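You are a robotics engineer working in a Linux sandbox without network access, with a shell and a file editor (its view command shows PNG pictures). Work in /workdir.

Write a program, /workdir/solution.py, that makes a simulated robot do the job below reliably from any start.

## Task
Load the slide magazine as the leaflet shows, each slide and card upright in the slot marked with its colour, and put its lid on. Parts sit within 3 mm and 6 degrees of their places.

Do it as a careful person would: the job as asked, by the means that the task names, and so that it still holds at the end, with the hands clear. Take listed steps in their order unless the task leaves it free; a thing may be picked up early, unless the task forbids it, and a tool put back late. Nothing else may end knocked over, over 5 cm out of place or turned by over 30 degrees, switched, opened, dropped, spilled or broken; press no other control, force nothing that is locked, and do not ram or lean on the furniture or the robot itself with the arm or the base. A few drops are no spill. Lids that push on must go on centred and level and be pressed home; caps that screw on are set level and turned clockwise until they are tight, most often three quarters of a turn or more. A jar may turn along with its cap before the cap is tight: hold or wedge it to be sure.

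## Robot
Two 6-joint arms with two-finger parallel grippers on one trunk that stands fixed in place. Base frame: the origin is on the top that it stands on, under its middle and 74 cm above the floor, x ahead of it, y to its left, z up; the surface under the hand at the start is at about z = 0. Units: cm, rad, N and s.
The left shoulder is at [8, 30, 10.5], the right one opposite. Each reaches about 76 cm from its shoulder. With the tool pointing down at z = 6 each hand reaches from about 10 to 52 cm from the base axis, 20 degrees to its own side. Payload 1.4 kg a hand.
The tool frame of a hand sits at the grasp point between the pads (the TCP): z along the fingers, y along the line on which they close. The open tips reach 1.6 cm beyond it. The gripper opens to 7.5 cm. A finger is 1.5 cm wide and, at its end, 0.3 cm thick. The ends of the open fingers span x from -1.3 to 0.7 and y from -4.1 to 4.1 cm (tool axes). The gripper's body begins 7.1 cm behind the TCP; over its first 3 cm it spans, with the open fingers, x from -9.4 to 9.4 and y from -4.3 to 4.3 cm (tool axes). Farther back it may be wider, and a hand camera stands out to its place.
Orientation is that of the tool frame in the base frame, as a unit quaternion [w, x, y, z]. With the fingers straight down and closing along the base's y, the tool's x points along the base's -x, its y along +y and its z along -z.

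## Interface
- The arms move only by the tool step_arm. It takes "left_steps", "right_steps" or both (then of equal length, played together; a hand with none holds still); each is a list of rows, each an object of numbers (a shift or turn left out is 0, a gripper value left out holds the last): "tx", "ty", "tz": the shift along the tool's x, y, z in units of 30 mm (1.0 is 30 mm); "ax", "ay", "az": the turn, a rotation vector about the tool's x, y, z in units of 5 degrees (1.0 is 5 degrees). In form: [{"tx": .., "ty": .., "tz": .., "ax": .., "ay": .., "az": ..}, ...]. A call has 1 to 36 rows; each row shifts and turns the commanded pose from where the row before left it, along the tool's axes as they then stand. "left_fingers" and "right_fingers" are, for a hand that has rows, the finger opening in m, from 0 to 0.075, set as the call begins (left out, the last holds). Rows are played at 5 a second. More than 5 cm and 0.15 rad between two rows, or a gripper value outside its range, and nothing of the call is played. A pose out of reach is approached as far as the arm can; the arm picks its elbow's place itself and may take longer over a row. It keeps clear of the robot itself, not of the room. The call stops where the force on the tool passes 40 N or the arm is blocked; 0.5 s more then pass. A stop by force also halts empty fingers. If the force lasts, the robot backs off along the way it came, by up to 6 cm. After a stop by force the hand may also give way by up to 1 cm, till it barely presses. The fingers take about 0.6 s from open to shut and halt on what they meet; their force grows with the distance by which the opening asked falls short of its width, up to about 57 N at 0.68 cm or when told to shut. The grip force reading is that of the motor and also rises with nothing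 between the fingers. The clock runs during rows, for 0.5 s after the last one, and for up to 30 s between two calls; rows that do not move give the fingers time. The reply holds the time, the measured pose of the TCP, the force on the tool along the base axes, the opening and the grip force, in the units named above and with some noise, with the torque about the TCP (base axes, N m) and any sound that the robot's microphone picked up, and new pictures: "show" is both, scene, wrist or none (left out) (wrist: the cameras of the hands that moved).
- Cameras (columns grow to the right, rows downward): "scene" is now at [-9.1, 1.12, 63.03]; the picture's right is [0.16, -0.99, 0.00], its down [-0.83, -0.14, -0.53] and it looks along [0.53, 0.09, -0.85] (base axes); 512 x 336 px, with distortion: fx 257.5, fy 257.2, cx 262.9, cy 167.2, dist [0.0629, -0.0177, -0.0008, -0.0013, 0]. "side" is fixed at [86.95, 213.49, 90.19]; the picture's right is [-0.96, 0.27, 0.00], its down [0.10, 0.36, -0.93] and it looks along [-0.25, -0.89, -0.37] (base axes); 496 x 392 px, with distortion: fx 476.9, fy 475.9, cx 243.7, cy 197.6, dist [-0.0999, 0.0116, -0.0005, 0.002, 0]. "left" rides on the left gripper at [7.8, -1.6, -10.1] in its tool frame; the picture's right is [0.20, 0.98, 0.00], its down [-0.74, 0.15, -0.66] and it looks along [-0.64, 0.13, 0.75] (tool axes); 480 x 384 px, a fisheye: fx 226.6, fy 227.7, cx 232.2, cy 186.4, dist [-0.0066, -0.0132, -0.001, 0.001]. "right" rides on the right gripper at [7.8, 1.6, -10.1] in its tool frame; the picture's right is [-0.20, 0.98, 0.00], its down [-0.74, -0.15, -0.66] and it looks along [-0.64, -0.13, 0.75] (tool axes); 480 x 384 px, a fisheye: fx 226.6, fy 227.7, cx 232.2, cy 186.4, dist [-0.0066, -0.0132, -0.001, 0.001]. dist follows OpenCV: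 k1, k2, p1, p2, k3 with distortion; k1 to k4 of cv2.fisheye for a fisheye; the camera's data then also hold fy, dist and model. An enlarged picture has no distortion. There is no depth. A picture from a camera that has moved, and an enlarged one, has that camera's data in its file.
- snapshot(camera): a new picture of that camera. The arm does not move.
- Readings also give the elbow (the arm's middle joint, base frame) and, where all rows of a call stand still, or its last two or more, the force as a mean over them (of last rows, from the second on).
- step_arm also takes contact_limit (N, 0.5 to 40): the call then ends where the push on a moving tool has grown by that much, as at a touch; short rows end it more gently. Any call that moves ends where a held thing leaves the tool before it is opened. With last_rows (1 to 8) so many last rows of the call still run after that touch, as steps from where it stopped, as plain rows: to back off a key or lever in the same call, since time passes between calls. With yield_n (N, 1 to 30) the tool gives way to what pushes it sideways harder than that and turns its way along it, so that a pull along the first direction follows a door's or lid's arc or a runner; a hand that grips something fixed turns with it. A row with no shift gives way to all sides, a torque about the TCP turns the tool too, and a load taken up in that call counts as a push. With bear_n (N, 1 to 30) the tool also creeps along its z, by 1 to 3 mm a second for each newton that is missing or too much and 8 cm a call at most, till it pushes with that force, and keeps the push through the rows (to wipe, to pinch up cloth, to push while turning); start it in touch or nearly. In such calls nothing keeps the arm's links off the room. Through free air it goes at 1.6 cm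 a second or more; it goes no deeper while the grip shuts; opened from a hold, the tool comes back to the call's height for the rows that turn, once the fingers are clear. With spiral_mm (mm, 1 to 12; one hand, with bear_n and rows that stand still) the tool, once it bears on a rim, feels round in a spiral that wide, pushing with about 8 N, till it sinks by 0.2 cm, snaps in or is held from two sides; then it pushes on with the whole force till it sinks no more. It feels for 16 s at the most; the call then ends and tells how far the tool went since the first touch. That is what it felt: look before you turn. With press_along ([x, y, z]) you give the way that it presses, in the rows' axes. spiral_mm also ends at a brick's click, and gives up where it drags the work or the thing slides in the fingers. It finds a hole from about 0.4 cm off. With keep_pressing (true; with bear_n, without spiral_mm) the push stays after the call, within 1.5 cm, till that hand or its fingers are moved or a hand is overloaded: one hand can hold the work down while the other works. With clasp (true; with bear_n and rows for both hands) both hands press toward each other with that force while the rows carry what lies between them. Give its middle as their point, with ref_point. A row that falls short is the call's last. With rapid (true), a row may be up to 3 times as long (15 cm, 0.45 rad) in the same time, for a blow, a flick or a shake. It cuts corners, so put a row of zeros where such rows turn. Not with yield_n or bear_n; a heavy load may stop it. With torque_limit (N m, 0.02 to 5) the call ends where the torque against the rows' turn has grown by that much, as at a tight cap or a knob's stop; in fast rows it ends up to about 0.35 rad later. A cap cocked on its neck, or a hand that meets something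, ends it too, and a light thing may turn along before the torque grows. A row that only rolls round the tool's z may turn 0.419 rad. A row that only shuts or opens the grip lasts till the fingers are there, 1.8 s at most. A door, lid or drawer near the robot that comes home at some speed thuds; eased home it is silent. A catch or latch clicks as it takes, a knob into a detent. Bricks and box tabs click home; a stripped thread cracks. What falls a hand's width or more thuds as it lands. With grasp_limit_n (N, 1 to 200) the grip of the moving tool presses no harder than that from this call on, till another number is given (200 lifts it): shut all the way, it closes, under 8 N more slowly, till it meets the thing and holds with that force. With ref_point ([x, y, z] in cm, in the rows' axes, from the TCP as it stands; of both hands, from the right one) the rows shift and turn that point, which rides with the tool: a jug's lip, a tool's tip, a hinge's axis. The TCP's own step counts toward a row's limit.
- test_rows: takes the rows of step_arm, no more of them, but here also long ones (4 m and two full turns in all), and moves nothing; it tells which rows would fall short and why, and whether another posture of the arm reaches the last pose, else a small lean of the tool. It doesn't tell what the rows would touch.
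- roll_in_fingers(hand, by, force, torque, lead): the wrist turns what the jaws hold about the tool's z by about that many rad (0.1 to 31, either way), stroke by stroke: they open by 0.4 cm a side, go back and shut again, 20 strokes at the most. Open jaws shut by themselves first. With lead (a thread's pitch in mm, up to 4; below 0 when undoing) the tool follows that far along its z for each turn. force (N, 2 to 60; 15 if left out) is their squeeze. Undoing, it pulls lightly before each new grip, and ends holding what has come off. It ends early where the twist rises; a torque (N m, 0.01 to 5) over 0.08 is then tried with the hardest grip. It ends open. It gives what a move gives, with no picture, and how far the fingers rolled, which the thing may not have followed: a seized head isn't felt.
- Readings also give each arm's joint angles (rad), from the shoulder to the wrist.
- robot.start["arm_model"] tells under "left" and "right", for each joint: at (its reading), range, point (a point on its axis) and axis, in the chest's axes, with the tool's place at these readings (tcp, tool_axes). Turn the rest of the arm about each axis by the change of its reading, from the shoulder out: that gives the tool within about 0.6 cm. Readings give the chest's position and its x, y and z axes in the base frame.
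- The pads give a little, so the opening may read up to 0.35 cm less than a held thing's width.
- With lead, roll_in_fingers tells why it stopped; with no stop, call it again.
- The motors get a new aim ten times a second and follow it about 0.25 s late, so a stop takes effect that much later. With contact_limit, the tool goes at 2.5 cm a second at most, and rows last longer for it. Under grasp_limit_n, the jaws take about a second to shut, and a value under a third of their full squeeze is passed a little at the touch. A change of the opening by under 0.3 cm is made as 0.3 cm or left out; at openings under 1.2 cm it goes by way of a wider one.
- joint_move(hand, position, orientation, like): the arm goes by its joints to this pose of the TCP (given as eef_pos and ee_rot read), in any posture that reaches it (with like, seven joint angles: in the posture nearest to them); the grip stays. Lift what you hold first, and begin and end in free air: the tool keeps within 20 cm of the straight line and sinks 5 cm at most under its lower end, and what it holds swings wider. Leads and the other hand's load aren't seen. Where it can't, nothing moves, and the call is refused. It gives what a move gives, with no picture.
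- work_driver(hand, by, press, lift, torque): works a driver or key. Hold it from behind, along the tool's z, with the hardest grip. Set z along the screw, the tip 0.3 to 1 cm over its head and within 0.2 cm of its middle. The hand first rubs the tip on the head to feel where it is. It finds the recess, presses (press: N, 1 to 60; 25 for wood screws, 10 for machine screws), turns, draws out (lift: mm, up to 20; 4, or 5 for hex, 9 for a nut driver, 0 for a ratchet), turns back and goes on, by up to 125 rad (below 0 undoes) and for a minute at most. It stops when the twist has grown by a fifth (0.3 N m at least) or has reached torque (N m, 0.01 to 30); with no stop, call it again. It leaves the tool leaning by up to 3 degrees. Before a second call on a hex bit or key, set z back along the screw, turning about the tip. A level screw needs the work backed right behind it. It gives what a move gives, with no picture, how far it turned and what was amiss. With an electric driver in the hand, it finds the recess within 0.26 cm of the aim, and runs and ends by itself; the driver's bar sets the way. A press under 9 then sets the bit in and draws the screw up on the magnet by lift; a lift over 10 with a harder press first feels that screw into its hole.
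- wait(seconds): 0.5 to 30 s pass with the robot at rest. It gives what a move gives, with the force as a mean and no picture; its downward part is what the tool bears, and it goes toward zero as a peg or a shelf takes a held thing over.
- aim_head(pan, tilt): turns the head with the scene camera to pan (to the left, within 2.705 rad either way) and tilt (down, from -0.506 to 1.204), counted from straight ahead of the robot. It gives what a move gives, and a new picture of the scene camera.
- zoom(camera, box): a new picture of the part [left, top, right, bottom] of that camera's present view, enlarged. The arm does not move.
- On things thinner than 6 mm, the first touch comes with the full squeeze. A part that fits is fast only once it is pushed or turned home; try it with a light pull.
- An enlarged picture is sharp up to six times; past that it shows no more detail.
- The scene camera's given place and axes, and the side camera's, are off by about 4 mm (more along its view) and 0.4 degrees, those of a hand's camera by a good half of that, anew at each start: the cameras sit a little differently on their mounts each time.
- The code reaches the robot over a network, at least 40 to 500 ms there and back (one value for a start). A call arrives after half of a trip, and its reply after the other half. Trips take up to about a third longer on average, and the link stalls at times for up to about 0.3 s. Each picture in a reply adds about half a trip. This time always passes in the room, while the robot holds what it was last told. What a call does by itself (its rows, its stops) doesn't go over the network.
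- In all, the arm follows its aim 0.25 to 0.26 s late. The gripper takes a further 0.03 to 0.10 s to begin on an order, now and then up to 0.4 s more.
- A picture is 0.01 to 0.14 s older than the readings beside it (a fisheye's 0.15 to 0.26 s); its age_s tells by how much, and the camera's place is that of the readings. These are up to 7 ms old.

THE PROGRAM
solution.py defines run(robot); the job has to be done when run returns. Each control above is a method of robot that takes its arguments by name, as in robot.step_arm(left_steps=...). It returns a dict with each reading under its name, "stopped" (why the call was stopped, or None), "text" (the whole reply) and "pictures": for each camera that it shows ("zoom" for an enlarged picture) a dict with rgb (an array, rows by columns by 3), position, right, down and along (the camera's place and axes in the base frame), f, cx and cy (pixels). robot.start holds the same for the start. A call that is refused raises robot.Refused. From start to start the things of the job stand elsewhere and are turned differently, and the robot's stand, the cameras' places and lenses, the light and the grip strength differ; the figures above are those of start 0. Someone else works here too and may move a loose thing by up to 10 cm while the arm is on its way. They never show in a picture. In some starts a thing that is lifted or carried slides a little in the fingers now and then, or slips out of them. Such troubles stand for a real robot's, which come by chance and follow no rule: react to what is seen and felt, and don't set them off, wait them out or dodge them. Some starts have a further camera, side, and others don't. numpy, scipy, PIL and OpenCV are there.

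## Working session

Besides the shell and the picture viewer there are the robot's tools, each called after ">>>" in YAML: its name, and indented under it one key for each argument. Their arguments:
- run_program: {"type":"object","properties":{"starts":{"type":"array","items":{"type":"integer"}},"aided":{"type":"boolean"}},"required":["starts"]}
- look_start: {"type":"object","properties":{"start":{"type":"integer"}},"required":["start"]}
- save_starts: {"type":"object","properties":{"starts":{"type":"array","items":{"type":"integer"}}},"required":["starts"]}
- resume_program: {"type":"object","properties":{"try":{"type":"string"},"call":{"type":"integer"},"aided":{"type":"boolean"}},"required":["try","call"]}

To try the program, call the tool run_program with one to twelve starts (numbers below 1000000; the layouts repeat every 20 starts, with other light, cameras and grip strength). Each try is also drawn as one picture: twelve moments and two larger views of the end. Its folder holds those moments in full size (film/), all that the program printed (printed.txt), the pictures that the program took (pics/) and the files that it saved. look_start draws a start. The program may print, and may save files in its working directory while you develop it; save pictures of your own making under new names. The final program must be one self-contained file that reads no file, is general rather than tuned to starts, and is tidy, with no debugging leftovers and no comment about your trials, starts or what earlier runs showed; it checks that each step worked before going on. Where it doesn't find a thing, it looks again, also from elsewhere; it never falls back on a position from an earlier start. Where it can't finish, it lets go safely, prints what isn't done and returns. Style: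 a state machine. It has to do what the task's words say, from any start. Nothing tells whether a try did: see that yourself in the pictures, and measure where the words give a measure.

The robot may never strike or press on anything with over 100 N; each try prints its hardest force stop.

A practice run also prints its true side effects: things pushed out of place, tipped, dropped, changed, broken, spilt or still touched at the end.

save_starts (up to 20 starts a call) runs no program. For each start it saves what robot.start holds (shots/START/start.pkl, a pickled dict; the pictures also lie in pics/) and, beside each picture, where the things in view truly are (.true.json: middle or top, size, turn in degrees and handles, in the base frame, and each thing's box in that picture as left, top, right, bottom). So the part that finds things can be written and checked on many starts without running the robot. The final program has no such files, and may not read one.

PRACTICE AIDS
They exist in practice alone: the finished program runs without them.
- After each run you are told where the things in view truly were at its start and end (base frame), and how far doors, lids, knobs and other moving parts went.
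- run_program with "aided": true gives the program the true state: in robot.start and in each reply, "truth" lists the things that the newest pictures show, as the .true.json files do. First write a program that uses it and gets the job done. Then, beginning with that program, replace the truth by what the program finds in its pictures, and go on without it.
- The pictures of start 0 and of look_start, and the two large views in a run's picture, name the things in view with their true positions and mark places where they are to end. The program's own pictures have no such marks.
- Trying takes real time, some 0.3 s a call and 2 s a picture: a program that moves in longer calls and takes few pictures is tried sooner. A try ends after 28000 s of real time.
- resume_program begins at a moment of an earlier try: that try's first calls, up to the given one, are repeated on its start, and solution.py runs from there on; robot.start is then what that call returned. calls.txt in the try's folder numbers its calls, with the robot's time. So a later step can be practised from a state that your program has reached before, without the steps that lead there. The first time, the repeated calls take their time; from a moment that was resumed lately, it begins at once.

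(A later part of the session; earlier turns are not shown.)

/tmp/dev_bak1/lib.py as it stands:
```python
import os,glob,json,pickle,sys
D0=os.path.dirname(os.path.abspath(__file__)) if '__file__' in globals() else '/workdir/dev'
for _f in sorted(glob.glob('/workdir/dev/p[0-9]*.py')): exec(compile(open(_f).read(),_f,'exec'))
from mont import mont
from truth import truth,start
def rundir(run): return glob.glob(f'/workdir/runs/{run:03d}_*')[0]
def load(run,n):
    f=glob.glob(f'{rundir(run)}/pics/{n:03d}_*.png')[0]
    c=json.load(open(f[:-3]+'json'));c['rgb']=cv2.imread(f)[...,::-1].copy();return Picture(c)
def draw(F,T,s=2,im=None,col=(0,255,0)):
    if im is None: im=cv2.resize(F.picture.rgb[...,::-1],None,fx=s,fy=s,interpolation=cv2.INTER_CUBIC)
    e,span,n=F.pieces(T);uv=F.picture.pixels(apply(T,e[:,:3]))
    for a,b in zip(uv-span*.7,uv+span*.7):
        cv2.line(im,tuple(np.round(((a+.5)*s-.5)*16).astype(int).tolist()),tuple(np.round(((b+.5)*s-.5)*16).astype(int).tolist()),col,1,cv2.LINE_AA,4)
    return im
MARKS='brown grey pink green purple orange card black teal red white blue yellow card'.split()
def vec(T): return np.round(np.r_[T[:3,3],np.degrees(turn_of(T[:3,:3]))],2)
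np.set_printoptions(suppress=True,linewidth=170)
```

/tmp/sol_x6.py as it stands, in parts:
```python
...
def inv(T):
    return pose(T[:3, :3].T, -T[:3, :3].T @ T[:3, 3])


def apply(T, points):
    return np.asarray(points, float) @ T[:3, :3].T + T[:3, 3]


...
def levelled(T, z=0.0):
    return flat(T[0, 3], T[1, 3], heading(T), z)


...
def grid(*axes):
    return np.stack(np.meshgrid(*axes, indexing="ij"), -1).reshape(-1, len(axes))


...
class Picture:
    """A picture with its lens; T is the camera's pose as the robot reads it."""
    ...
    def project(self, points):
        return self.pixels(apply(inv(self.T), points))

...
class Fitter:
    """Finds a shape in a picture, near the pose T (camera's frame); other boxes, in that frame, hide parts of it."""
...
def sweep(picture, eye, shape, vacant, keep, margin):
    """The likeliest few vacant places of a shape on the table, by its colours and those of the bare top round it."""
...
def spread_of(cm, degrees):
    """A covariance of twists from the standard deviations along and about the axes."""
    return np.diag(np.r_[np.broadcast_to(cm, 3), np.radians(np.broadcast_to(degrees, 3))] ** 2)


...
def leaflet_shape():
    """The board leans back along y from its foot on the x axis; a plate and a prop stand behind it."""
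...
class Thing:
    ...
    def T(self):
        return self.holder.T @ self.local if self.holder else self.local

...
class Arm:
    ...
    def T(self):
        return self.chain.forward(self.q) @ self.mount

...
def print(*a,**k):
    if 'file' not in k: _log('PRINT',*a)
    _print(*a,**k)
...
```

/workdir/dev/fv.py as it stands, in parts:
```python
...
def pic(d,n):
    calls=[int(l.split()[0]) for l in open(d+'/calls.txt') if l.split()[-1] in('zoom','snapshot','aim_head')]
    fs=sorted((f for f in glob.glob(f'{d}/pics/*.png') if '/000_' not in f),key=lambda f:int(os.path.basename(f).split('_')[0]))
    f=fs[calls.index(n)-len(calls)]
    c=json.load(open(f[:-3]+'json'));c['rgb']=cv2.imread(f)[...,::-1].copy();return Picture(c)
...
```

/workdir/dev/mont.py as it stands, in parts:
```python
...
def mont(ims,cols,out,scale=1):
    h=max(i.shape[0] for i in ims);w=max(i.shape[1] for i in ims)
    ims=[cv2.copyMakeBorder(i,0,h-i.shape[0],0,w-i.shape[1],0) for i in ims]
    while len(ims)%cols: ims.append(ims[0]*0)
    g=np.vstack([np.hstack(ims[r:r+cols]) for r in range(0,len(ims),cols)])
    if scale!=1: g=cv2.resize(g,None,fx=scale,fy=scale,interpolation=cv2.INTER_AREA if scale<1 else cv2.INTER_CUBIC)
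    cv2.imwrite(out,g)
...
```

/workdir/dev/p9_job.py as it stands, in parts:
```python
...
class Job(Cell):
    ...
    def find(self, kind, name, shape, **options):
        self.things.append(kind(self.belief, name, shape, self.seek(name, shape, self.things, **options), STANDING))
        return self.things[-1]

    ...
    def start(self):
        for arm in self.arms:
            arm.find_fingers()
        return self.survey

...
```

```bash
cd /workdir/dev; cat p4b_fallen.py; grep -n -A22 "def lid_shape" p4_kit.py
```

```text
# ---------------------------------------------------------------- looking for a part that has fallen

FIVE = np.linspace(-1, 1, 5)
ON_EACH_EDGE = pose(about(1, np.arange(4) * np.pi / 2))
BRIGHTER, YELLOWER = (1, 0, 0), (0, 0, 1)


class Face:
    """The spots by which a part is known: a rim of its colour, a patch of other colours, and a ring round it.

    Its outline is the same after each of the turns. What tells them apart is that, in the patch, each odd spot's
    colour lies farther along the cue than that of the even one before it.
    """

    def __init__(self, colour, normal, rim, patch, ring, turns=(np.eye(4),), cue=(0, 0, 0)):
        self.colour, self.normal, self.points = colour, np.array(normal), np.vstack([rim, patch, ring])
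        self.cuts, self.turns, self.cue = np.cumsum([len(rim), len(patch)]), np.array(turns), np.array(cue)
        self.pairs = np.arange(*self.cuts).reshape(-1, 2)


def border(xs, ys, zs):
    """The points of a flat grid that lie on its border."""
    points = grid(xs, ys, zs)
    return points[((points == points.min(0)) | (points == points.max(0))).sum(1) > 1]


def slide_face(name):
    ring = border(2.9 * FIVE, [0], 2.9 * FIVE)
    if name == "card":
        rim = np.vstack([grid(2.2 * FIVE, [0], [-2.2, -1.2, 0, 2.1]), grid([-0.9, 0, 0.9], [0], [3.05])])
        label = grid(1.8 * FIVE, [0], [0.65, 1.45])
        return Face(PALETTE[name], (0, 1, 0), rim, label, ring[ring[:, 2] < 2], ON_EACH_EDGE)
    rim = np.vstack([border(2.15 * FIVE, [0], 2.15 * FIVE), grid(1.5 * FIVE, [0], [-1.55, 1.55])])
    return Face(PALETTE[name], (0, 1, 0), rim, grid(1.45 * FIVE, [0], [0.9, -0.9]), ring, ON_EACH_EDGE, YELLOWER)


def lid_top():
    rim = np.vstack([border(2.8 * FIVE, 5.8 * FIVE, [5.6]), grid([-1, 0, 1], [-4.3, 4.3], [5.6])])
    return Face(TINT, UP, rim, grid([-0.3, 0.3], 2.1 * FIVE, [7.18]), border(3.9 * FIVE, 7 * FIVE, [5.6]))


def lid_side():
    rim, ring = grid([-3.3], 5.8 * FIVE, 2.8 + 2.3 * FIVE), border([-3.3], 7 * FIVE, 2.8 + 3.4 * FIVE)
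    turns = np.eye(4), pose(turn([np.pi, 0, 0]), (0, 0, 5.6))
    return Face(TINT, (1, 0, 0), rim, grid([-0.6], 2.1 * FIVE, [6.7, -1.1]), ring, turns, BRIGHTER)


class Ground:
    """The table and the boxes on it, round a place, as a shape rests on them."""

    def __init__(self, place, boxes, shape):
        self.origin, steps = shift(*place[:2]), np.arange(-120, 121) / 4
        self.boxes = [box for box in boxes if box.distance(place) < 25]
        above, rays = inv(self.origin @ shift(z=1000)), grid(steps, steps, [-1000])
        depths = [box.at(above).grown(0.03).depth(rays) for box in self.boxes] + [np.ones(len(rays))]
        self.heights = 1000 * (1 - np.min(depths, axis=0)).reshape(len(steps), -1)
        body = shape.boxes[0]
        self.points = apply(body.T, grid(*[np.linspace(-h, h, 5) if h > 0.5 else [0] for h in body.half]))

    def landed(self, poses):
        return self.points @ np.swapaxes(poses[:, :3, :3], 1, 2) + poses[:, None, :3, 3]

    def rest(self, poses):
        """These poses, which are counted from the place, each let down till the shape touches."""
        x, y, z = np.moveaxis(self.landed(poses), -1, 0)
        i, j = np.clip(4 * np.array([x, y]) + 120.5, 0, 240).astype(int)
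        poses[:, 2, 3] += (self.heights[i, j] - z).max(1) + 0.1
        return self.origin @ poses

    def gaps(self, poses):
        """How far the shape is from touching at these poses, which lie close together."""
        points = self.landed(poses)
        near = [box for box in self.boxes if box.distance(points[0]).min() < 3]
        return np.min([points[..., 2]] + [box.distance(points) for box in near], axis=(0, 2)) - 0.1


class View:
    """A picture that was taken from the pose eye; boxes in the camera's frame hide parts of it."""

    def __init__(self, picture, eye, hiding):
        self.picture, self.eye, self.hiding, self.cast = picture, eye, hiding, picture.cast()
        rays = picture.rays(grid(np.arange(0, picture.width, 3), np.arange(0, picture.height, 3)))
        rays /= np.linalg.norm(rays, axis=1, keepdims=True)
        self.ranges = np.min([box.depth(rays) for box in hiding], axis=0).reshape((picture.width + 2) // 3, -1)

    def spots(self, face, poses):
        """The face's spots in the camera's frame, for each pose."""
        T = (inv(self.eye) @ poses).astype(np.float32)
        return face.points.astype(np.float32) @ np.swapaxes(T[:, :3, :3], 1, 2) + T[:, None, :3, 3]

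    def shown(self, face, poses):
        """For each pose, which spots are in view, and how well the face as a whole is, up to 1."""
        X, back = self.spots(face, poses), self.eye[:3, 3] - poses[:, :3, 3]
        uv = self.picture.pixels(X)
        i, j = np.moveaxis(np.clip(uv / 3 + 0.5, 0, np.subtract(self.ranges.shape, 1)).astype(int), -1, 0)
        shown = self.picture.inside(uv) & (np.linalg.norm(X, axis=-1) < self.ranges[i, j] + 0.3)
        facing = np.abs((poses[:, :3, :3] @ face.normal * back).sum(1)) / np.linalg.norm(back, axis=1)
        return shown, np.clip(2 * facing - 0.3, 0, 1) * shown.mean(1) ** 2

    def likeness(self, face, poses, shown):
        """For each pose, how much the spots that are shown look like the face's, up to 1."""
        got = hue_space(self.picture.sample(self.picture.pixels(self.spots(face, poses)), 1.0))
        shades = hue_space(np.minimum(np.exp(SHADES) * self.cast * face.colour, 1))
        on_rim = np.arange(len(face.points)) < face.cuts[0]
        fitting = shown / (1 + (((got - np.median(shades, axis=0)) ** 2).sum(-1) / 0.04) ** 2) + 1e-9
        for _ in range(2):
            middle = (fitting * on_rim)[:, None] @ got / (fitting @ on_rim)[:, None, None]
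            unlike = ((got - middle) ** 2).sum(-1) / (0.1 * np.linalg.norm(middle, axis=-1) + 0.05) ** 2
            fitting = shown * np.where(on_rim, 1, unlike ** 2) / (1 + unlike ** 2) + 1e-9
        sums, counts = (np.add.reduceat(values, [0, *face.cuts], axis=1) for values in (fitting, 1.0 * shown))
        rim, patch, ring = ((sums + 0.3) / (counts + 1)).T
        misfit = (np.linalg.norm(middle - shades, axis=-1) + 0.1 * np.abs(SHADES[:, 0] + 0.1)).min(1)
        cued = np.diff(got[:, face.pairs] @ face.cue)[..., 0] * shown[:, face.pairs].all(2)
        upright = 0.8 + 0.2 * np.tanh(cued.sum(1))
        return rim ** 2 * patch * (0.5 + 0.5 * ring) * upright / (1 + (misfit / 0.2) ** 2)


class Scanner:
    """Looks for a shape with a face in several views at once."""

    def __init__(self, shape, face, views, ground):
        self.shape, self.face, self.views, self.ground = shape, face, views, ground
        self.random = np.random.default_rng(0)

    def likeness(self, poses):
        total, weights = 0, 0.3
        for view in self.views:
            shown, weight = view.shown(self.face, poses)
            total, weights = total + weight * view.likeness(self.face, poses, shown), weights + weight
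        return total / weights

    def scatter(self, stance, radius, count=40000):
        """Poses in which it might rest within a radius, in a stance or tilted from that."""
        x, y, yaw, *tilts = self.random.normal(size=(5, count)) * np.c_[[radius / 2, radius / 2, 9, 0.3, 0.3]]
        R = turn(np.c_[(*tilts, 0 * x)] * (np.arange(count) % 2)[:, None]) @ about(2, yaw)
        return self.ground.rest(pose(R, np.c_[x, y, 0 * x]) @ stance @ self.random.choice(self.face.turns, count))

    def leads(self, poses, keep):
        """The likeliest few of these poses, each drawn toward what the views show, with its likeness."""
        scores = np.concatenate([self.likeness(some) for some in np.array_split(poses, 1 + len(poses) // 4000)])
        for _ in range(keep):
            T = poses[scores.argmax()]
            scores[np.linalg.norm(poses[:, :3, 3] - T[:3, 3], axis=1) < 1.2] = -1
            for size in (1, 1, 0.7, 0.7, 0.5, 0.35, 0.25):
                steps = size * self.random.normal(size=(200, 6)) * [0.4, 0.4, 0.4, 0.13, 0.13, 0.13]
                near = T @ np.vstack([self.face.turns, twist(steps)])
                values = self.likeness(near) / (1 + (self.ground.gaps(near) / 1.2) ** 2)
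                T = near[values.argmax()]
            yield values.max(), T

    def confirm(self, T):
        """How surely the shape is at about the pose T, and where just it is; the views may be a little askew."""
        information, pull, merits = np.linalg.inv(spread_of(0.5, 8)), np.zeros(6), [np.array([0, 0.3])]
        for view in self.views:
            match = Fitter(view.picture, self.shape, inv(view.eye) @ T, view.hiding).find(spread_of(0.3, 3), 1, 600)
            shown, (weight,) = view.shown(self.face, T[None])
            merits.append([weight * match.score * view.likeness(self.face, view.eye @ match.T[None], shown)[0], weight])
            if match.score > 0.45:
                told = np.linalg.solve(np.eye(6) + match.information @ spread_of(0.2, 1.5), match.information)
                information, pull = information + told, pull + told @ untwist(inv(T) @ view.eye @ match.T)
        return np.divide(*np.sum(merits, axis=0)), T @ twist(np.linalg.solve(information, pull))

    def find(self, stance, berths, radius):
        """How surely the shape rests within a radius, in about this stance or in one of these berths, and its pose."""
        leads = [T for _, T in sorted(self.leads(self.scatter(stance, radius), 6), key=lambda lead: -lead[0])[:3]]
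        leads += list(berths[np.argsort(-self.likeness(berths))[:4]]) if len(berths) else []
        best = max(leads, key=lambda T: self.confirm(T)[0])
        return max(map(self.confirm, best @ self.face.turns), key=lambda find: find[0])
106:def lid_shape():
107-    """A hood with a bar on top."""
108-    s = Shape([Box.spanning((-3.3, -6.35, 0), (3.3, 6.35, 5.6)), Box.spanning((-0.6, -2.48, 5.6), (0.6, 2.48, 7.18))])
109-    for box in s.boxes:
110-        s.outline(box)
111-    s.paint(grid([-2.6, 2.6], np.linspace(-5.5, 5.5, 6), [5.6]), TINT)
112-    s.paint(grid([-1, 1], [-5.5, -4.5, 4.5, 5.5], [5.6]), TINT)
113-    s.paint(grid([0], np.linspace(-1.9, 1.9, 8), [7.18]), BLACK)
114-    return s
115-
116-
117-def leaflet_shape():
118-    """The board leans back along y from its foot on the x axis; a plate and a prop stand behind it."""
119-    board, wide, high = pose(turn([1.05, 0, 0]), (0, 0, 0.2)), 19.5, 30.4
120-    s = Shape([Box(board @ shift(0, high / 2, -1.55), (wide, high / 2, 1.5)),
121-               Box.spanning((-wide, 4, 0), (wide, 19, 6)), Box.spanning((-wide, 10, 0), (wide, 19, 16))])
122-    s.outline(Box(board @ shift(0, high / 2), (wide, high / 2, 0)), 0.5, 2.0, axes=[0, 1])
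123-    drawings = np.vstack([grid([-0.74, -0.23, 0.26, 0.75], [0.44, 0.73], [0]), grid([-0.12, 0.6], [0.15], [0])])
124-    blanks = np.vstack([grid([-0.45, 0.05, 0.53], [0.52, 0.8], [0]), grid([-0.45, 0.3, 0.85], [0.08, 0.2], [0]),
125-                        grid([0.3, 0.6, 0.9], [0.95], [0])])
126-    for places, colour in ((drawings, PAPER * 0.6), (blanks, PAPER)):
127-        for aside in (-0.7, 0.7):
128-            s.paint(apply(board, places * [wide, high, 0] + [aside, 0, 0]), colour)
```

```bash
cd /workdir/runs; ls 036_start13/pics | grep -E "^(18[0-9]|19[0-9]|20[0-9]|21[0-4])_.*png" | tr '\n' ' '; echo; ls 036_start4/pics | grep -E "^(14[0-9]|15[0-6])_.*png" | tr '\n' ' '; echo;  ls 036_start11/pics | grep -E "^(7[0-9]|8[01])_.*png" | tr '\n' ' '; cat ../dev/mont.py; cat ../dev/ev.py; cat ../dev/drops.py
```

```text
180_zoom.png 183_zoom.png 184_zoom.png 186_zoom.png 188_zoom.png 190_zoom.png 198_zoom.png 199_zoom.png 200_zoom.png 201_zoom.png 204_zoom.png 206_zoom.png 208_zoom.png 210_zoom.png 213_zoom.png 
146_zoom.png 147_zoom.png 148_zoom.png 149_zoom.png 152_zoom.png 154_zoom.png 156_zoom.png 
import sys,cv2,numpy as np
def mont(ims,cols,out,scale=1):
    h=max(i.shape[0] for i in ims);w=max(i.shape[1] for i in ims)
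    ims=[cv2.copyMakeBorder(i,0,h-i.shape[0],0,w-i.shape[1],0) for i in ims]
    while len(ims)%cols: ims.append(ims[0]*0)
    g=np.vstack([np.hstack(ims[r:r+cols]) for r in range(0,len(ims),cols)])
    if scale!=1: g=cv2.resize(g,None,fx=scale,fy=scale,interpolation=cv2.INTER_AREA if scale<1 else cv2.INTER_CUBIC)
    cv2.imwrite(out,g)
if __name__=='__main__':
    import glob
    d,cols,scale=sys.argv[1],int(sys.argv[2]),float(sys.argv[3])
    ims=[]
    for n in sys.argv[4:]:
        for f in sorted(glob.glob(f'{d}/pics/{int(n):03d}_*.png')):
            ims.append(cv2.putText(cv2.imread(f),n,(3,16),0,0.55,(255,0,255),2))
    mont(ims,cols,'/workdir/v/a.png',scale)
"""ev.py k n [filter]: scan the collected drops"""
from dd import *
def scan(z,nv=5):
    name=z['name'];lid=name=='lid';shape=lid_shape() if lid else slide_shape(name)
    views=[View(v['pic'],v['eye'],v['hide']) for v in z['views'][:nv]];G=Ground(z['place'],z['ground'],shape);K=Lid if lid else Slide
    P=np.array([T@B for n,T in z['holders'] for B in K.berths.get(n,()) if np.linalg.norm((T@B)[:3,3]-z['place'])<14])
    r=[Scanner(shape,face,views,G).find(st,P,11) for st,face in (Lid.stances if lid else [(LYING,slide_face(name)),(np.eye(4),slide_face(name))])]
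    return [round(x[0],2) for x in r],max(r,key=lambda x:x[0])
def centre(z,T): return apply(T,[0,0,{'lid':3.6,'card':.45}.get(z['name'],0)])
if __name__=='__main__':
    k,n=int(sys.argv[1]),int(sys.argv[2]);res={}
    for f in FILES[k::n]:
        z=loadd(f)
        if len(sys.argv)>3 and not any(a in z['f']+z['name'] for a in sys.argv[3:]): continue
        t0=time.time();S,(u,T)=scan(z);t=z['t'];e=centre(z,T)-t['centre'];tilt=np.degrees(np.arccos(T[2,2]))
        far=np.linalg.norm(np.array(t['centre'])[:2]-z['place'][:2]);ok=np.linalg.norm(e)<2.7
        dy=wrap(np.degrees(np.arctan2(T[1,0],T[0,0]))-t['yaw'],180)
        print(f"{z['f']} {z['name']:6s} far {far:2.0f} {'ok ' if ok else 'BAD'} {u:.2f} e={np.linalg.norm(e[:2]):.1f} {e[2]:.1f} tilt {tilt:.0f}/{t['tilt']} dyaw {dy:.0f} {time.time()-t0:.0f}s {S}",flush=True)
        pickle.dump((u,T),open(f"/tmp/ev_{z['f']}.pkl",'wb'))
"""the first search picture after each practice drop"""
from fv import *
import re
def drops(d):
    out=[];L=open(d+'/log.txt').read().split('\n');sc=sorted(int(os.path.basename(f)[:4]) for f in glob.glob(d+'/scans/*.npz'))
    ns=[(int(m[1]),m[2]) for l in L if (m:=re.match(r'\[(\d+) \d+s\] DROP (\w+)',l))]
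    for (n,name),(n2,_) in zip(ns,ns[1:]+[(10**9,0)]):
        k=[s for s in sc if n<s<min(n2,n+14)]
        F=[l for l in L if (m:=re.match(r'\[(\d+) \d+s\] FOUND',l)) and n<int(m[1])<=n2]
        if not k or not F: continue
        z=dict(np.load(f'{d}/scans/{k[0]:04d}.npz'));z['n']=k[0];z['name']=name;z['ok']='True' in F[0].split('[')[1];z['t']=eval(F[0].split('truth ')[1]);z['d']=d
        out.append(z)
    return out
if __name__=='__main__':
    ims=[]
    for d in sorted(glob.glob(f'/workdir/runs/{int(sys.argv[1]):03d}_start*')):
        for z in drops(d):
            if z['ok']: continue
            p=pic(d,z['n']);im=p.rgb[...,::-1].copy();uv=p.project(np.array(z['t'][0]));cv2.circle(im,tuple(int(v) for v in uv),45,(255,0,255),1)
            ims.append(cv2.putText(im,f"{d[-3:]} {z['n']} {z['name']} {z['t'][0][2]} {z['t'][2]}",(3,16),0,.5,(255,0,255),2))
    mont(ims,4,'/workdir/v/a.png',.75);print(len(ims))
```

```bash
cd /workdir/dev; python3 mont.py ../runs/036_start13 4 0.7 204 206 208 210 && mv ../v/a.png ../v/a1.png; python3 mont.py ../runs/036_start4 4 0.7 149 152 154 156 && mv ../v/a.png ../v/a2.png; python3 -c "
import cv2;from mont import mont
mont([cv2.imread('../v/a1.png'),cv2.imread('../v/a2.png')],1,'../v/a.png')"; cat dd.py x7.py; ls /workdir /workdir/drops* | head -30
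```

```text
"""the collected drops"""
from lib import *
def bx(l): return [Box(T,h) for T,h in l]
def loadd(f):
    z=pickle.load(open(f,'rb'));z['f']=f.split('/')[-3][9:]+':'+os.path.basename(f)[:4]
    for v in z['views']:
        p=Picture.__new__(Picture);p.__dict__.update(v['pic']);v['pic']=p;v['hide']=bx(v['hide'])
    z['ground']=bx(z['ground'])
    mg=[t for t in z['truth'] if t['name']=='slide magazine'];ts=[t for t in z['truth'] if t['name']!='slide magazine']
    ts.sort(key=lambda t:np.linalg.norm(np.array(t['centre'])[:2]-z['place'][:2]));z['t']=ts[0] if ts else None
    return z
FILES=sorted(glob.glob('/workdir/runs/035*/drops/*.pkl'))
if __name__=='__main__':
    ims=[]
    for f in FILES:
        z=loadd(f);t=z['t']
        if len(sys.argv)==1: print(z['f'],z['name'],len(z['views']),t and (round(np.linalg.norm(np.array(t['centre'])[:2]-z['place'][:2])),t['centre'][2],t['tilt']),end=' | ')
        elif z['f'] in sys.argv:
            for v in z['views']:
                im=v['pic'].rgb[...,::-1].copy();uv=v['pic'].pixels(apply(inv(v['eye']),t['centre']));cv2.circle(im,tuple(int(x) for x in uv),50,(255,0,255),1)
                ims.append(cv2.putText(cv2.resize(im,(480,360)),z['f']+' '+z['name'],(3,16),0,.5,(255,0,255),2))
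    if ims: mont(ims,5,'/workdir/v/a.png',.66)
# practice: drop every part, take views of it, go on with the next
_dropped={};_D['save']=False
def _tr(p):
    key={'card':'index card','lid':'magazine lid'}.get(p.name,p.name+' slide');t=_D['truth'] or []
    return [x for x in t if x['name']==key or x['name']=='slide magazine']
def _car(j):
    plan,arm,part=j.plan,j.plan.arm,j.plan.part;k=j.parts.index(part)
    _dropped[k]=_dropped.get(k,0)+1;j.troubles=0
    R=np.random.default_rng(k+int(abs(j.magazine.T[0,3])*100)+77*_dropped[k])
    over=plan.placing(0,part.descent[0][1] if plan.base else 0)
    path=j.route(arm,arm.solve(arm.raised(over,part.clear,part.rise(over@part.local)))[0],None)
    share=R.uniform(0,.75)**1.3
    aims=arm.rows(path,3.0);m=int(share*(len(aims)-3))
    if m: arm.play(aims[:m])
    arm.play([arm.aim+np.r_[0,0,0,R.normal(size=2)*(.2 if k==14 else .1),0]]*2)
    arm.play([arm.aim]*3,**{arm.hand+'_fingers':min(7.5,plan.grip.width+1.5)/100});arm.grip(0)
    _log('DROP',part.name,round(share,2),np.round(part.T[:3,3],1))
    raise Trouble('practice drop')
def _bx(bs): return [(b.T,b.half) for b in bs]
def _ret(j):
    part=j.plan.part;k=j.parts.index(part);place=np.r_[part.lost[:2],2];r=14 if k==14 else 11;views=[];truth=[]
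    for viewer in j.round_about(place,4):
        p=viewer.picture(place+grid([-r,r],[-r,r],[0])*[.8,.8,0]);e0=viewer.eye
        for t in j.things:
            if not t.holder and t is not part and t.boxes()[0].distance(place)<r: j.see(viewer,p,t,.42)
        p.blurs={};views.append(dict(pic=dict(p.__dict__),eye=viewer.eye,eye0=e0,hide=_bx(j.hiding(viewer,[part]))));truth=_tr(part)+truth
    _os.makedirs('drops',exist_ok=True)
    _pickle.dump(dict(name=part.name,place=place,views=views,truth=truth,mag=j.magazine.T,holders=[(t.name,t.T) for t in j.things if not t.holder],ground=_bx(b for t in j.things if t is not part for b in t.boxes())),open(f"drops/{_D['n']:04d}.pkl",'wb'))
    j.park(*j.arms)
    if k==14 and _dropped.get(k,0)<5 and j.troubles<4 and j.seek_lost(part): part.lost=None;return j.choose
    part.status='done';part.lost=None;j.things.remove(part);j.troubles=0
    return j.choose
def _cho(j):
    part=next((p for p in j.parts if p.status!='done'),None)
    if part and j.troubles>3 and not any(a.held for a in j.arms): part.status='done';j.things.remove(part);j.troubles=0
_HOOKS.update(carry=_car,retrieve=_ret,choose=_cho)
/workdir:
bak
bak2
dev
pics
runs
shots
solution.py
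start0
tab.py
vls: cannot access '/workdir/drops*': No such file or directory
```

View /workdir/v/a.png

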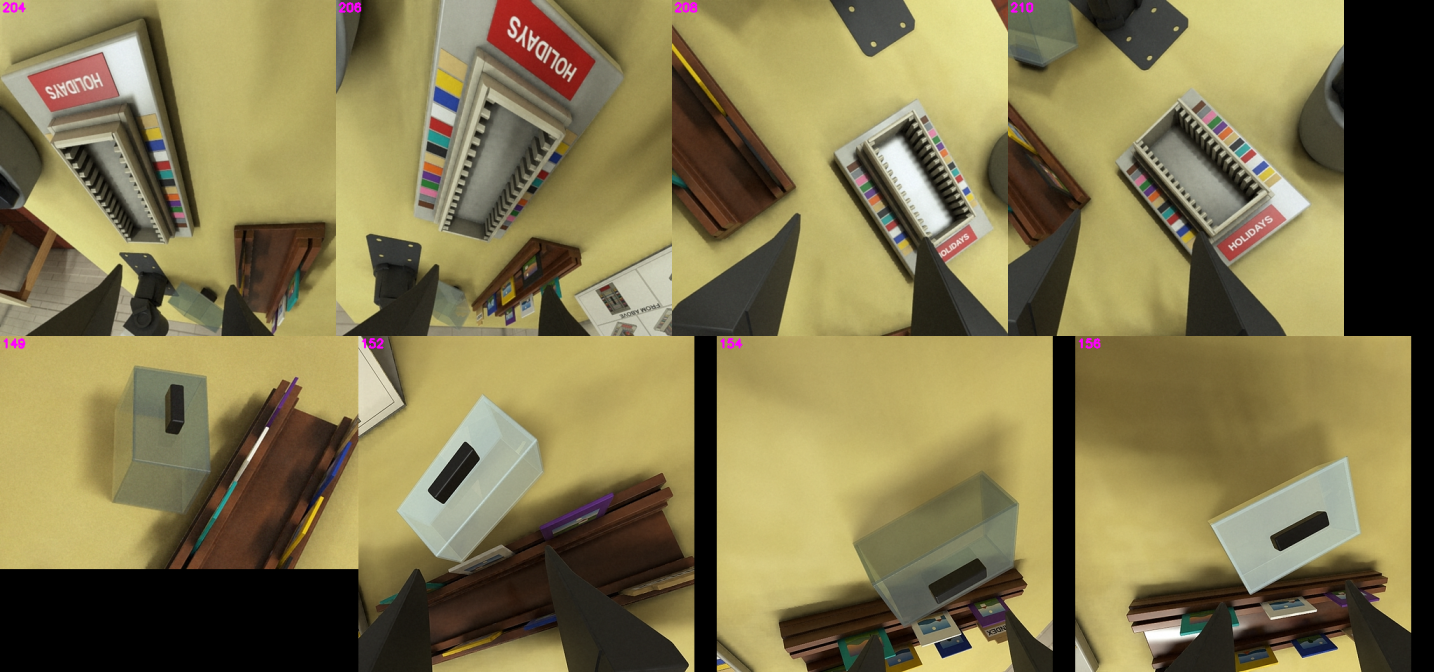

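```bash
cd /workdir/runs; sed -n 145,158p 036_start4/calls.txt | cut -c1-160; ls 036_start4/pics/*.png | wc -l; ls 036_start4/pics | grep png | tail -3; grep -n "pic" ../dev/fv.py | head
```

```text
145 465.3 s zoom
146 467.7 s zoom
147 473.9 s zoom
148 480.4 s zoom
149 492.1 s step_arm
150 492.3 s zoom
151 499.8 s step_arm
152 500.0 s zoom
153 510.6 s step_arm
154 510.9 s zoom
155 517.0 s step_arm
156 517.2 s zoom
157 542.2 s step_arm
158 542.4 s zoom
269
564_zoom.png
566_zoom.png
568_zoom.png
5:def pic(d,n):
7:    fs=sorted((f for f in glob.glob(f'{d}/pics/*.png') if '/000_' not in f),key=lambda f:int(os.path.basename(f).split('_')[0]))
12:    z=dict(np.load(f'{d}/fits/{k:04d}.npz'));z['name']=str(z['name']);z['pic']=pic(d,int(z['n']))
24:    z['F']=Fitter(z['pic'],shape,z['T'],hide);return z
28:        z=fit(d,int(a.rstrip('r')));im=cv2.resize(z['pic'].rgb[...,::-1],None,fx=s,fy=s,interpolation=cv2.INTER_CUBIC if s>1 else cv2.INTER_AREA)
```

```bash
cd /workdir/dev; sed -n 1,14p fv.py; cat > pm.py <<'EOF'
"""pm.py cols scale run:start:n ...  montage of the pictures taken at these calls"""
import sys,glob,os,cv2
from mont import mont
ims=[]
for a in sys.argv[3:]:
    r,s,*ns=a.split(':');d=f'/workdir/runs/{int(r):03d}_start{s}'
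    calls=[l.split() for l in open(d+'/calls.txt') if l[0].isdigit()];pc=[int(c[0]) for c in calls if c[3] in('zoom','snapshot','aim_head')]
    fs=sorted((f for f in glob.glob(f'{d}/pics/*.png') if '/000_' not in f),key=lambda f:int(os.path.basename(f).split('_')[0]))
    assert len(fs)==len(pc),(len(fs),len(pc))
    for n in ns: ims.append(cv2.putText(cv2.resize(cv2.imread(fs[pc.index(int(n))]),(480,384)),f'{s}:{n}',(3,18),0,.6,(255,0,255),2))
mont(ims,int(sys.argv[1]),'/workdir/v/a.png',float(sys.argv[2]))
EOF
python3 pm.py 4 .7 36:4:148:150:152:154 36:11:73:75:77:79 36:13:208:210:212:214
```

```text
"""fv.py run[:start] cols scale fit numbers -> v/a.png"""
from lib import *
def rdir(a):
    r,_,s=a.partition(':');return sorted(glob.glob(f'/workdir/runs/{int(r):03d}_start{s or "*"}'))[0]
def pic(d,n):
    calls=[int(l.split()[0]) for l in open(d+'/calls.txt') if l.split()[-1] in('zoom','snapshot','aim_head')]
    fs=sorted((f for f in glob.glob(f'{d}/pics/*.png') if '/000_' not in f),key=lambda f:int(os.path.basename(f).split('_')[0]))
    f=fs[calls.index(n)-len(calls)]
    c=json.load(open(f[:-3]+'json'));c['rgb']=cv2.imread(f)[...,::-1].copy();return Picture(c)
def shape_of(n): return {'magazine':magazine_shape,'rack':rack_shape,'lid':lid_shape}.get(n,lambda:slide_shape(n))()
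def fit(d,k):
    z=dict(np.load(f'{d}/fits/{k:04d}.npz'));z['name']=str(z['name']);z['pic']=pic(d,int(z['n']))
    hide=[Box(h[:16].reshape(4,4),h[16:]) for h in z['hide']];shape=shape_of(z['name']);kids=list(zip(z.get('kids',[]),z.get('kidT',[])))
    if z['name']=='rack' and 'kids' not in z:
```

View /workdir/v/a.png

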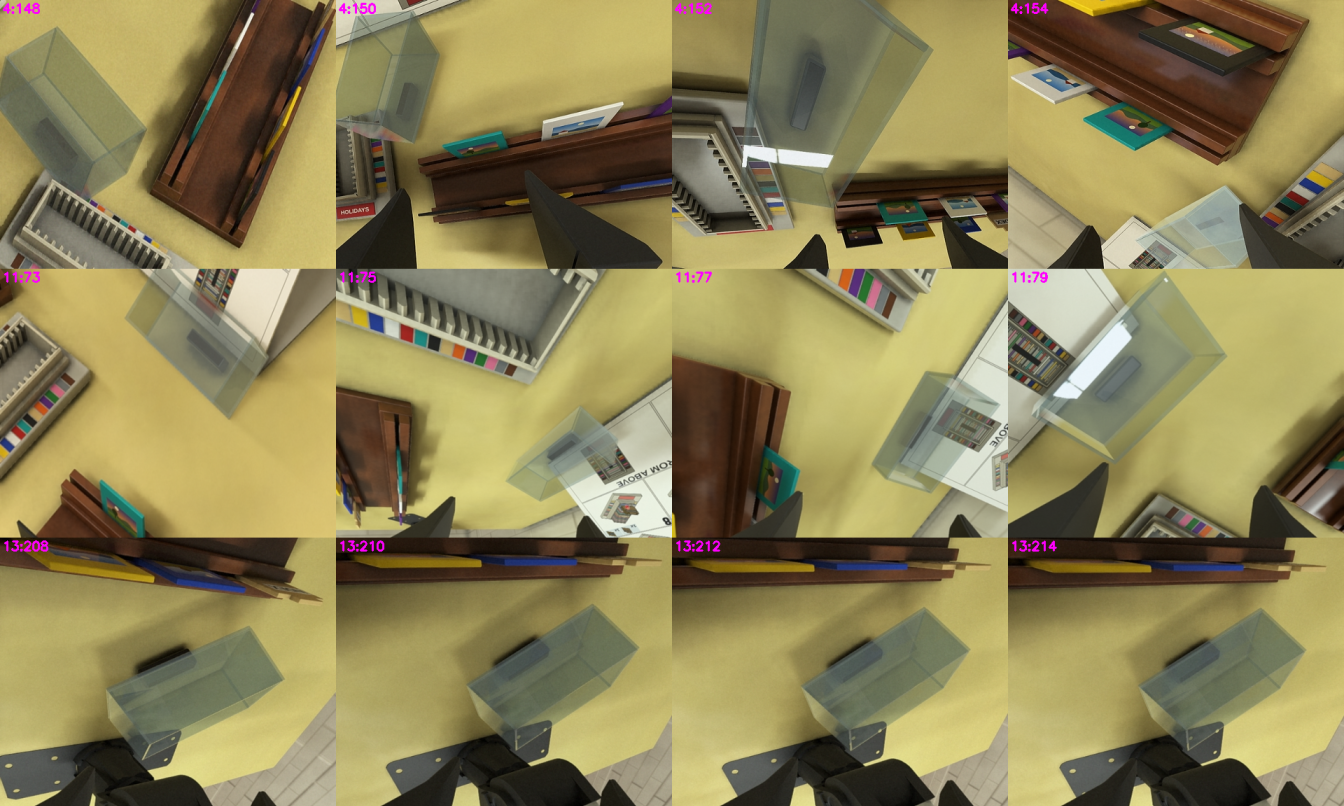

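```bash
cd /workdir/dev; awk -F'[][ ]' '($2>=216 && $2<=223)||($2>=376 && $2<=386)' ../runs/036_start11/log.txt | cut -c1-200; sed -n '218,222p;379,383p' ../runs/036_start11/calls.txt; ls ../runs/036_start11 ../runs/036_start11/film
```

```text
[217 875s] SCAN [ 47. -14.] 15 sure 0.09 [ 42.72 -28.15   3.46  51.44  89.17 -61.97]
[217 875s]     route 0.0s len 2.05/2.05 floor [ 4.9 11.1] 4.9 things 6.6
[219 898s]     route 0.0s len 2.34/2.34 floor [11.   0.8] 0.8 things 4.0
[220 905s] STOPPED step_arm stopped in row 28 (right hand): the arm was blocked; the commanded pose is now the measured one
[220 905s] PRINT Trouble: the right arm was stopped: stopped in row 28 (right hand): the arm was blocked; the commanded pose is now the measured one
[220 905s] RECOVER left lid op=7.49
[222 907s]     route 0.0s len 1.98/1.98 floor [ 5.8 11.1] 5.8 things 5.8
[223 913s] SEARCH left lid op=7.49
[376 1559s] SCAN [ 46. -23.] 15 sure 0.05 [ 45.96 -20.52   7.21 -31.38 105.84  71.57]
[376 1559s]     route 0.0s len 1.38/1.38 floor [ 3.6 11.1] 3.6 things 3.6
[378 1580s]     route 0.0s len 1.88/1.88 floor [11.1  4.8] 4.8 things 4.8
[380 1586s]     creep [ 0.14 -0.06  0.  ]
[380 1586s]     route 0.0s len 1.15/1.15 floor [4.7 2.4] 2.3 things 2.3
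[381 1589s] PRINT Trouble: the right arm is held up
[381 1589s] RECOVER left lid op=7.49
[383 1590s]     route 0.0s len 1.56/1.56 floor [ 3.7 11.1] 3.7 things 3.7
[384 1596s] SEARCH left lid op=7.49
[385 1596s]   #140   magazine s=0.86 c=0.97 n=183 d=[ 0.   -0.    0.    0.04  0.14  0.01] sd=[0.03 0.03 0.03] x2=1
[385 1596s]   #141 W magazine s=0.86 c=0.97 n=183 d=[ 0.01 -0.    0.01  0.03  0.13  0.02] sd=[1.2  1.2  0.03] x2=0
[386 1596s]   #142   rack     s=0.76 c=0.94 n=347 d=[-0.01 -0.01  0.   -0.08 -0.05  0.04] sd=[0.03 0.03 0.03] x2=0
[386 1596s]   #143 W rack     s=0.76 c=0.94 n=347 d=[-0.01 -0.01  0.   -0.1  -0.04  0.04] sd=[1.2  1.2  0.03] x2=0
218 897.9 s step_arm
219 898.0 s zoom
220 905.2 s step_arm
221 906.0 s joint_move
222 906.8 s joint_move
379 1585.9 s step_arm
380 1586.0 s zoom
381 1588.7 s step_arm
382 1589.5 s joint_move
383 1590.4 s joint_move
../runs/036_start11:
calls.txt
cp
film
film.png
fits
log.txt
pics
printed.txt
solution.py

../runs/036_start11/film:
00_0s.png
01_36s.png
02_126s.png
03_268s.png
04_597s.png
05_945s.png
06_1329s.png
07_1645s.png
08_2276s.png
09_2822s.png
10_3673s.png
11_4056s.png
```

View /workdir/runs/036_start11/film.png

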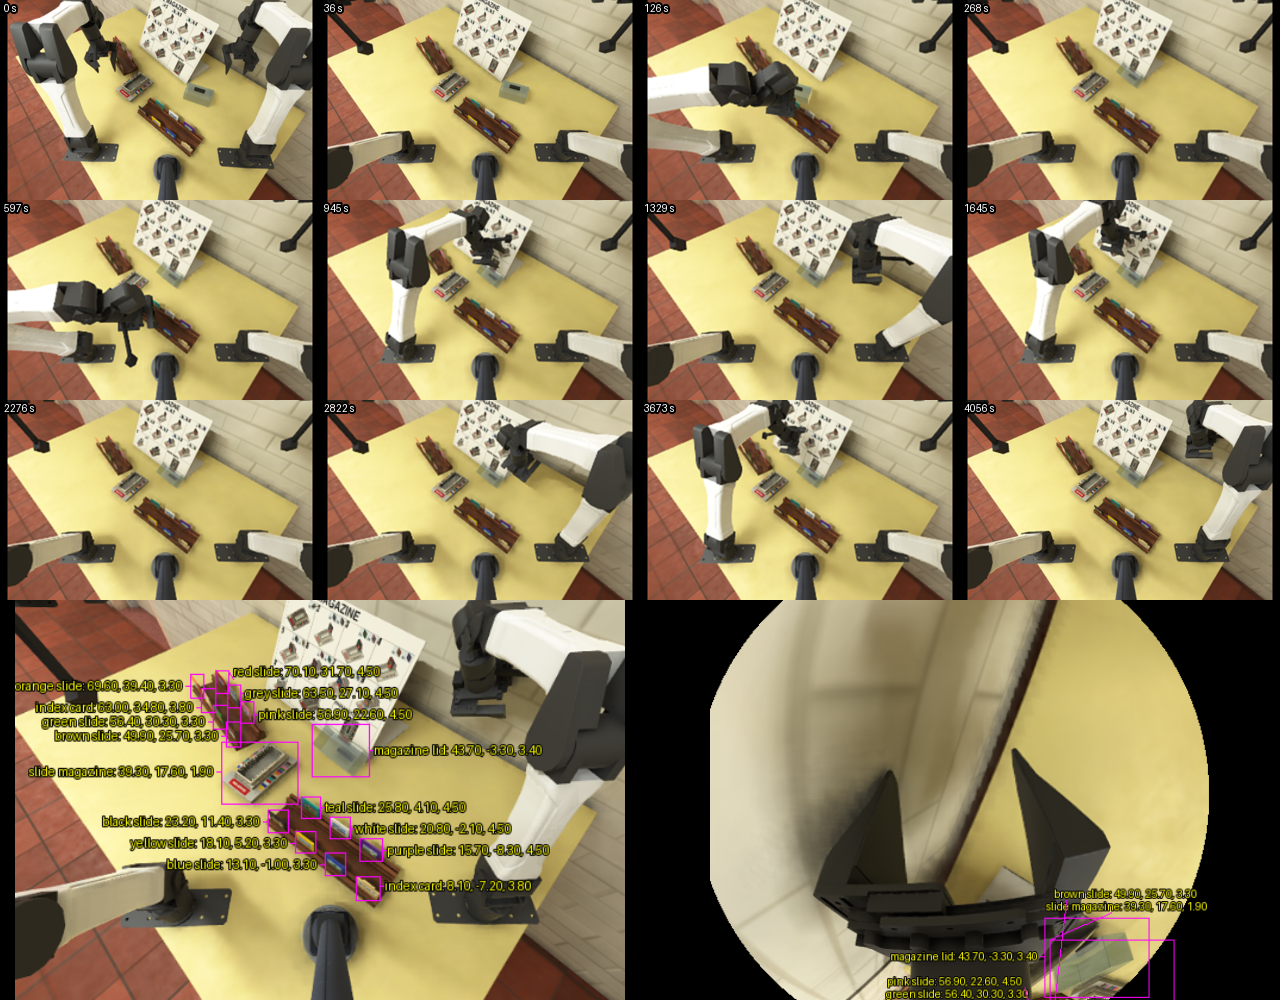

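```bash
cd /workdir/dev; cat > wl.py <<'EOF'
from lib import *
ims=[]
for n in map(int,sys.argv[1:]):
    P=Picture(start(n)['pictures']['scene']);sh=leaflet_shape()
    ms=[Fitter(P,sh,inv(P.T)@T).find(spread_of([1.5,1.5,.4],[.4,.4,6]),1,1000) for T in sweep(P,P.T,sh,lambda x:np.ones(len(x)),3,0)]
    L=levelled(P.T@max(ms,key=lambda m:m.score+m.colour).T);im=P.rgb[...,::-1].copy()
    for y,c in((20,(0,0,255)),(25,(0,200,0)),(30,(255,0,0)),(35,(255,0,255))):
        for uv in P.project(apply(L,grid(np.arange(-60,61,3),[y],[0]))): cv2.circle(im,tuple(int(v) for v in uv),1,c,-1)
    f=apply(inv(L),np.array([[8,30,0],[8,-30,0]]))
    print(n,np.round(L[:2,3]),np.round(L[:2,1],2),'feet y',np.round(f[:,1]))
    ims.append(cv2.putText(im,str(n),(3,18),0,.6,(255,0,255),2))
mont(ims,4,'/workdir/v/a.png',.8)
EOF
cat lib.py | head -20; python3 wl.py 0 1 2 3 4 5 6 7 8 9 10 11 12 13 14 15
```

```text
import os,glob,json,pickle,sys,time
D0=os.path.dirname(os.path.abspath(__file__)) if '__file__' in globals() else '/workdir/dev'
for _f in sorted(glob.glob('/workdir/dev/p[0-9]*.py')): exec(compile(open(_f).read(),_f,'exec'))
from mont import mont
from truth import truth,start
def rundir(run): return glob.glob(f'/workdir/runs/{run:03d}_*')[0]
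def load(run,n):
    f=glob.glob(f'{rundir(run)}/pics/{n:03d}_*.png')[0]
    c=json.load(open(f[:-3]+'json'));c['rgb']=cv2.imread(f)[...,::-1].copy();return Picture(c)
def draw(F,T,s=2,im=None,col=(0,255,0)):
    if im is None: im=cv2.resize(F.picture.rgb[...,::-1],None,fx=s,fy=s,interpolation=cv2.INTER_CUBIC)
    e,span,n=F.pieces(T);uv=F.picture.pixels(apply(T,e[:,:3]))
    for a,b in zip(uv-span*.7,uv+span*.7):
        cv2.line(im,tuple(np.round(((a+.5)*s-.5)*16).astype(int).tolist()),tuple(np.round(((b+.5)*s-.5)*16).astype(int).tolist()),col,1,cv2.LINE_AA,4)
    return im
MARKS='brown grey pink green purple orange card black teal red white blue yellow card'.split()
def vec(T): return np.round(np.r_[T[:3,3],np.degrees(turn_of(T[:3,:3]))],2)
np.set_printoptions(suppress=True,linewidth=170)
0 [52. 10.] [ 0.72 -0.7 ] feet y [-46.  -4.]
1 [58. 10.] [ 0.46 -0.89] feet y [-40.  13.]
2 [43. 33.] [ 1.   -0.04] feet y [-35. -32.]
3 [58.  7.] [ 0.56 -0.83] feet y [-47.   3.]
4 [43. -7.] [0.65 0.76] feet y [  5. -40.]
5 [ 49. -13.] [0.8  0.61] feet y [ -6. -42.]
6 [50. -0.] [ 0.9  -0.43] feet y [-51. -25.]
7 [44. -7.] [0.78 0.63] feet y [ -5. -42.]
8 [56.  7.] [ 0.58 -0.82] feet y [-47.   2.]
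9 [55. -6.] [0.66 0.75] feet y [ -4. -49.]
10 [60.  8.] [ 0.66 -0.75] feet y [-51.  -6.]
11 [57.  4.] [ 0.68 -0.73] feet y [-52.  -8.]
12 [57.  6.] [ 0.85 -0.52] feet y [-54. -23.]
13 [47. -7.] [1.   0.05] feet y [-37. -40.]
14 [61.  9.] [ 0.66 -0.75] feet y [-50.  -5.]
15 [53. 11.] [ 0.74 -0.67] feet y [-47.  -6.]
```

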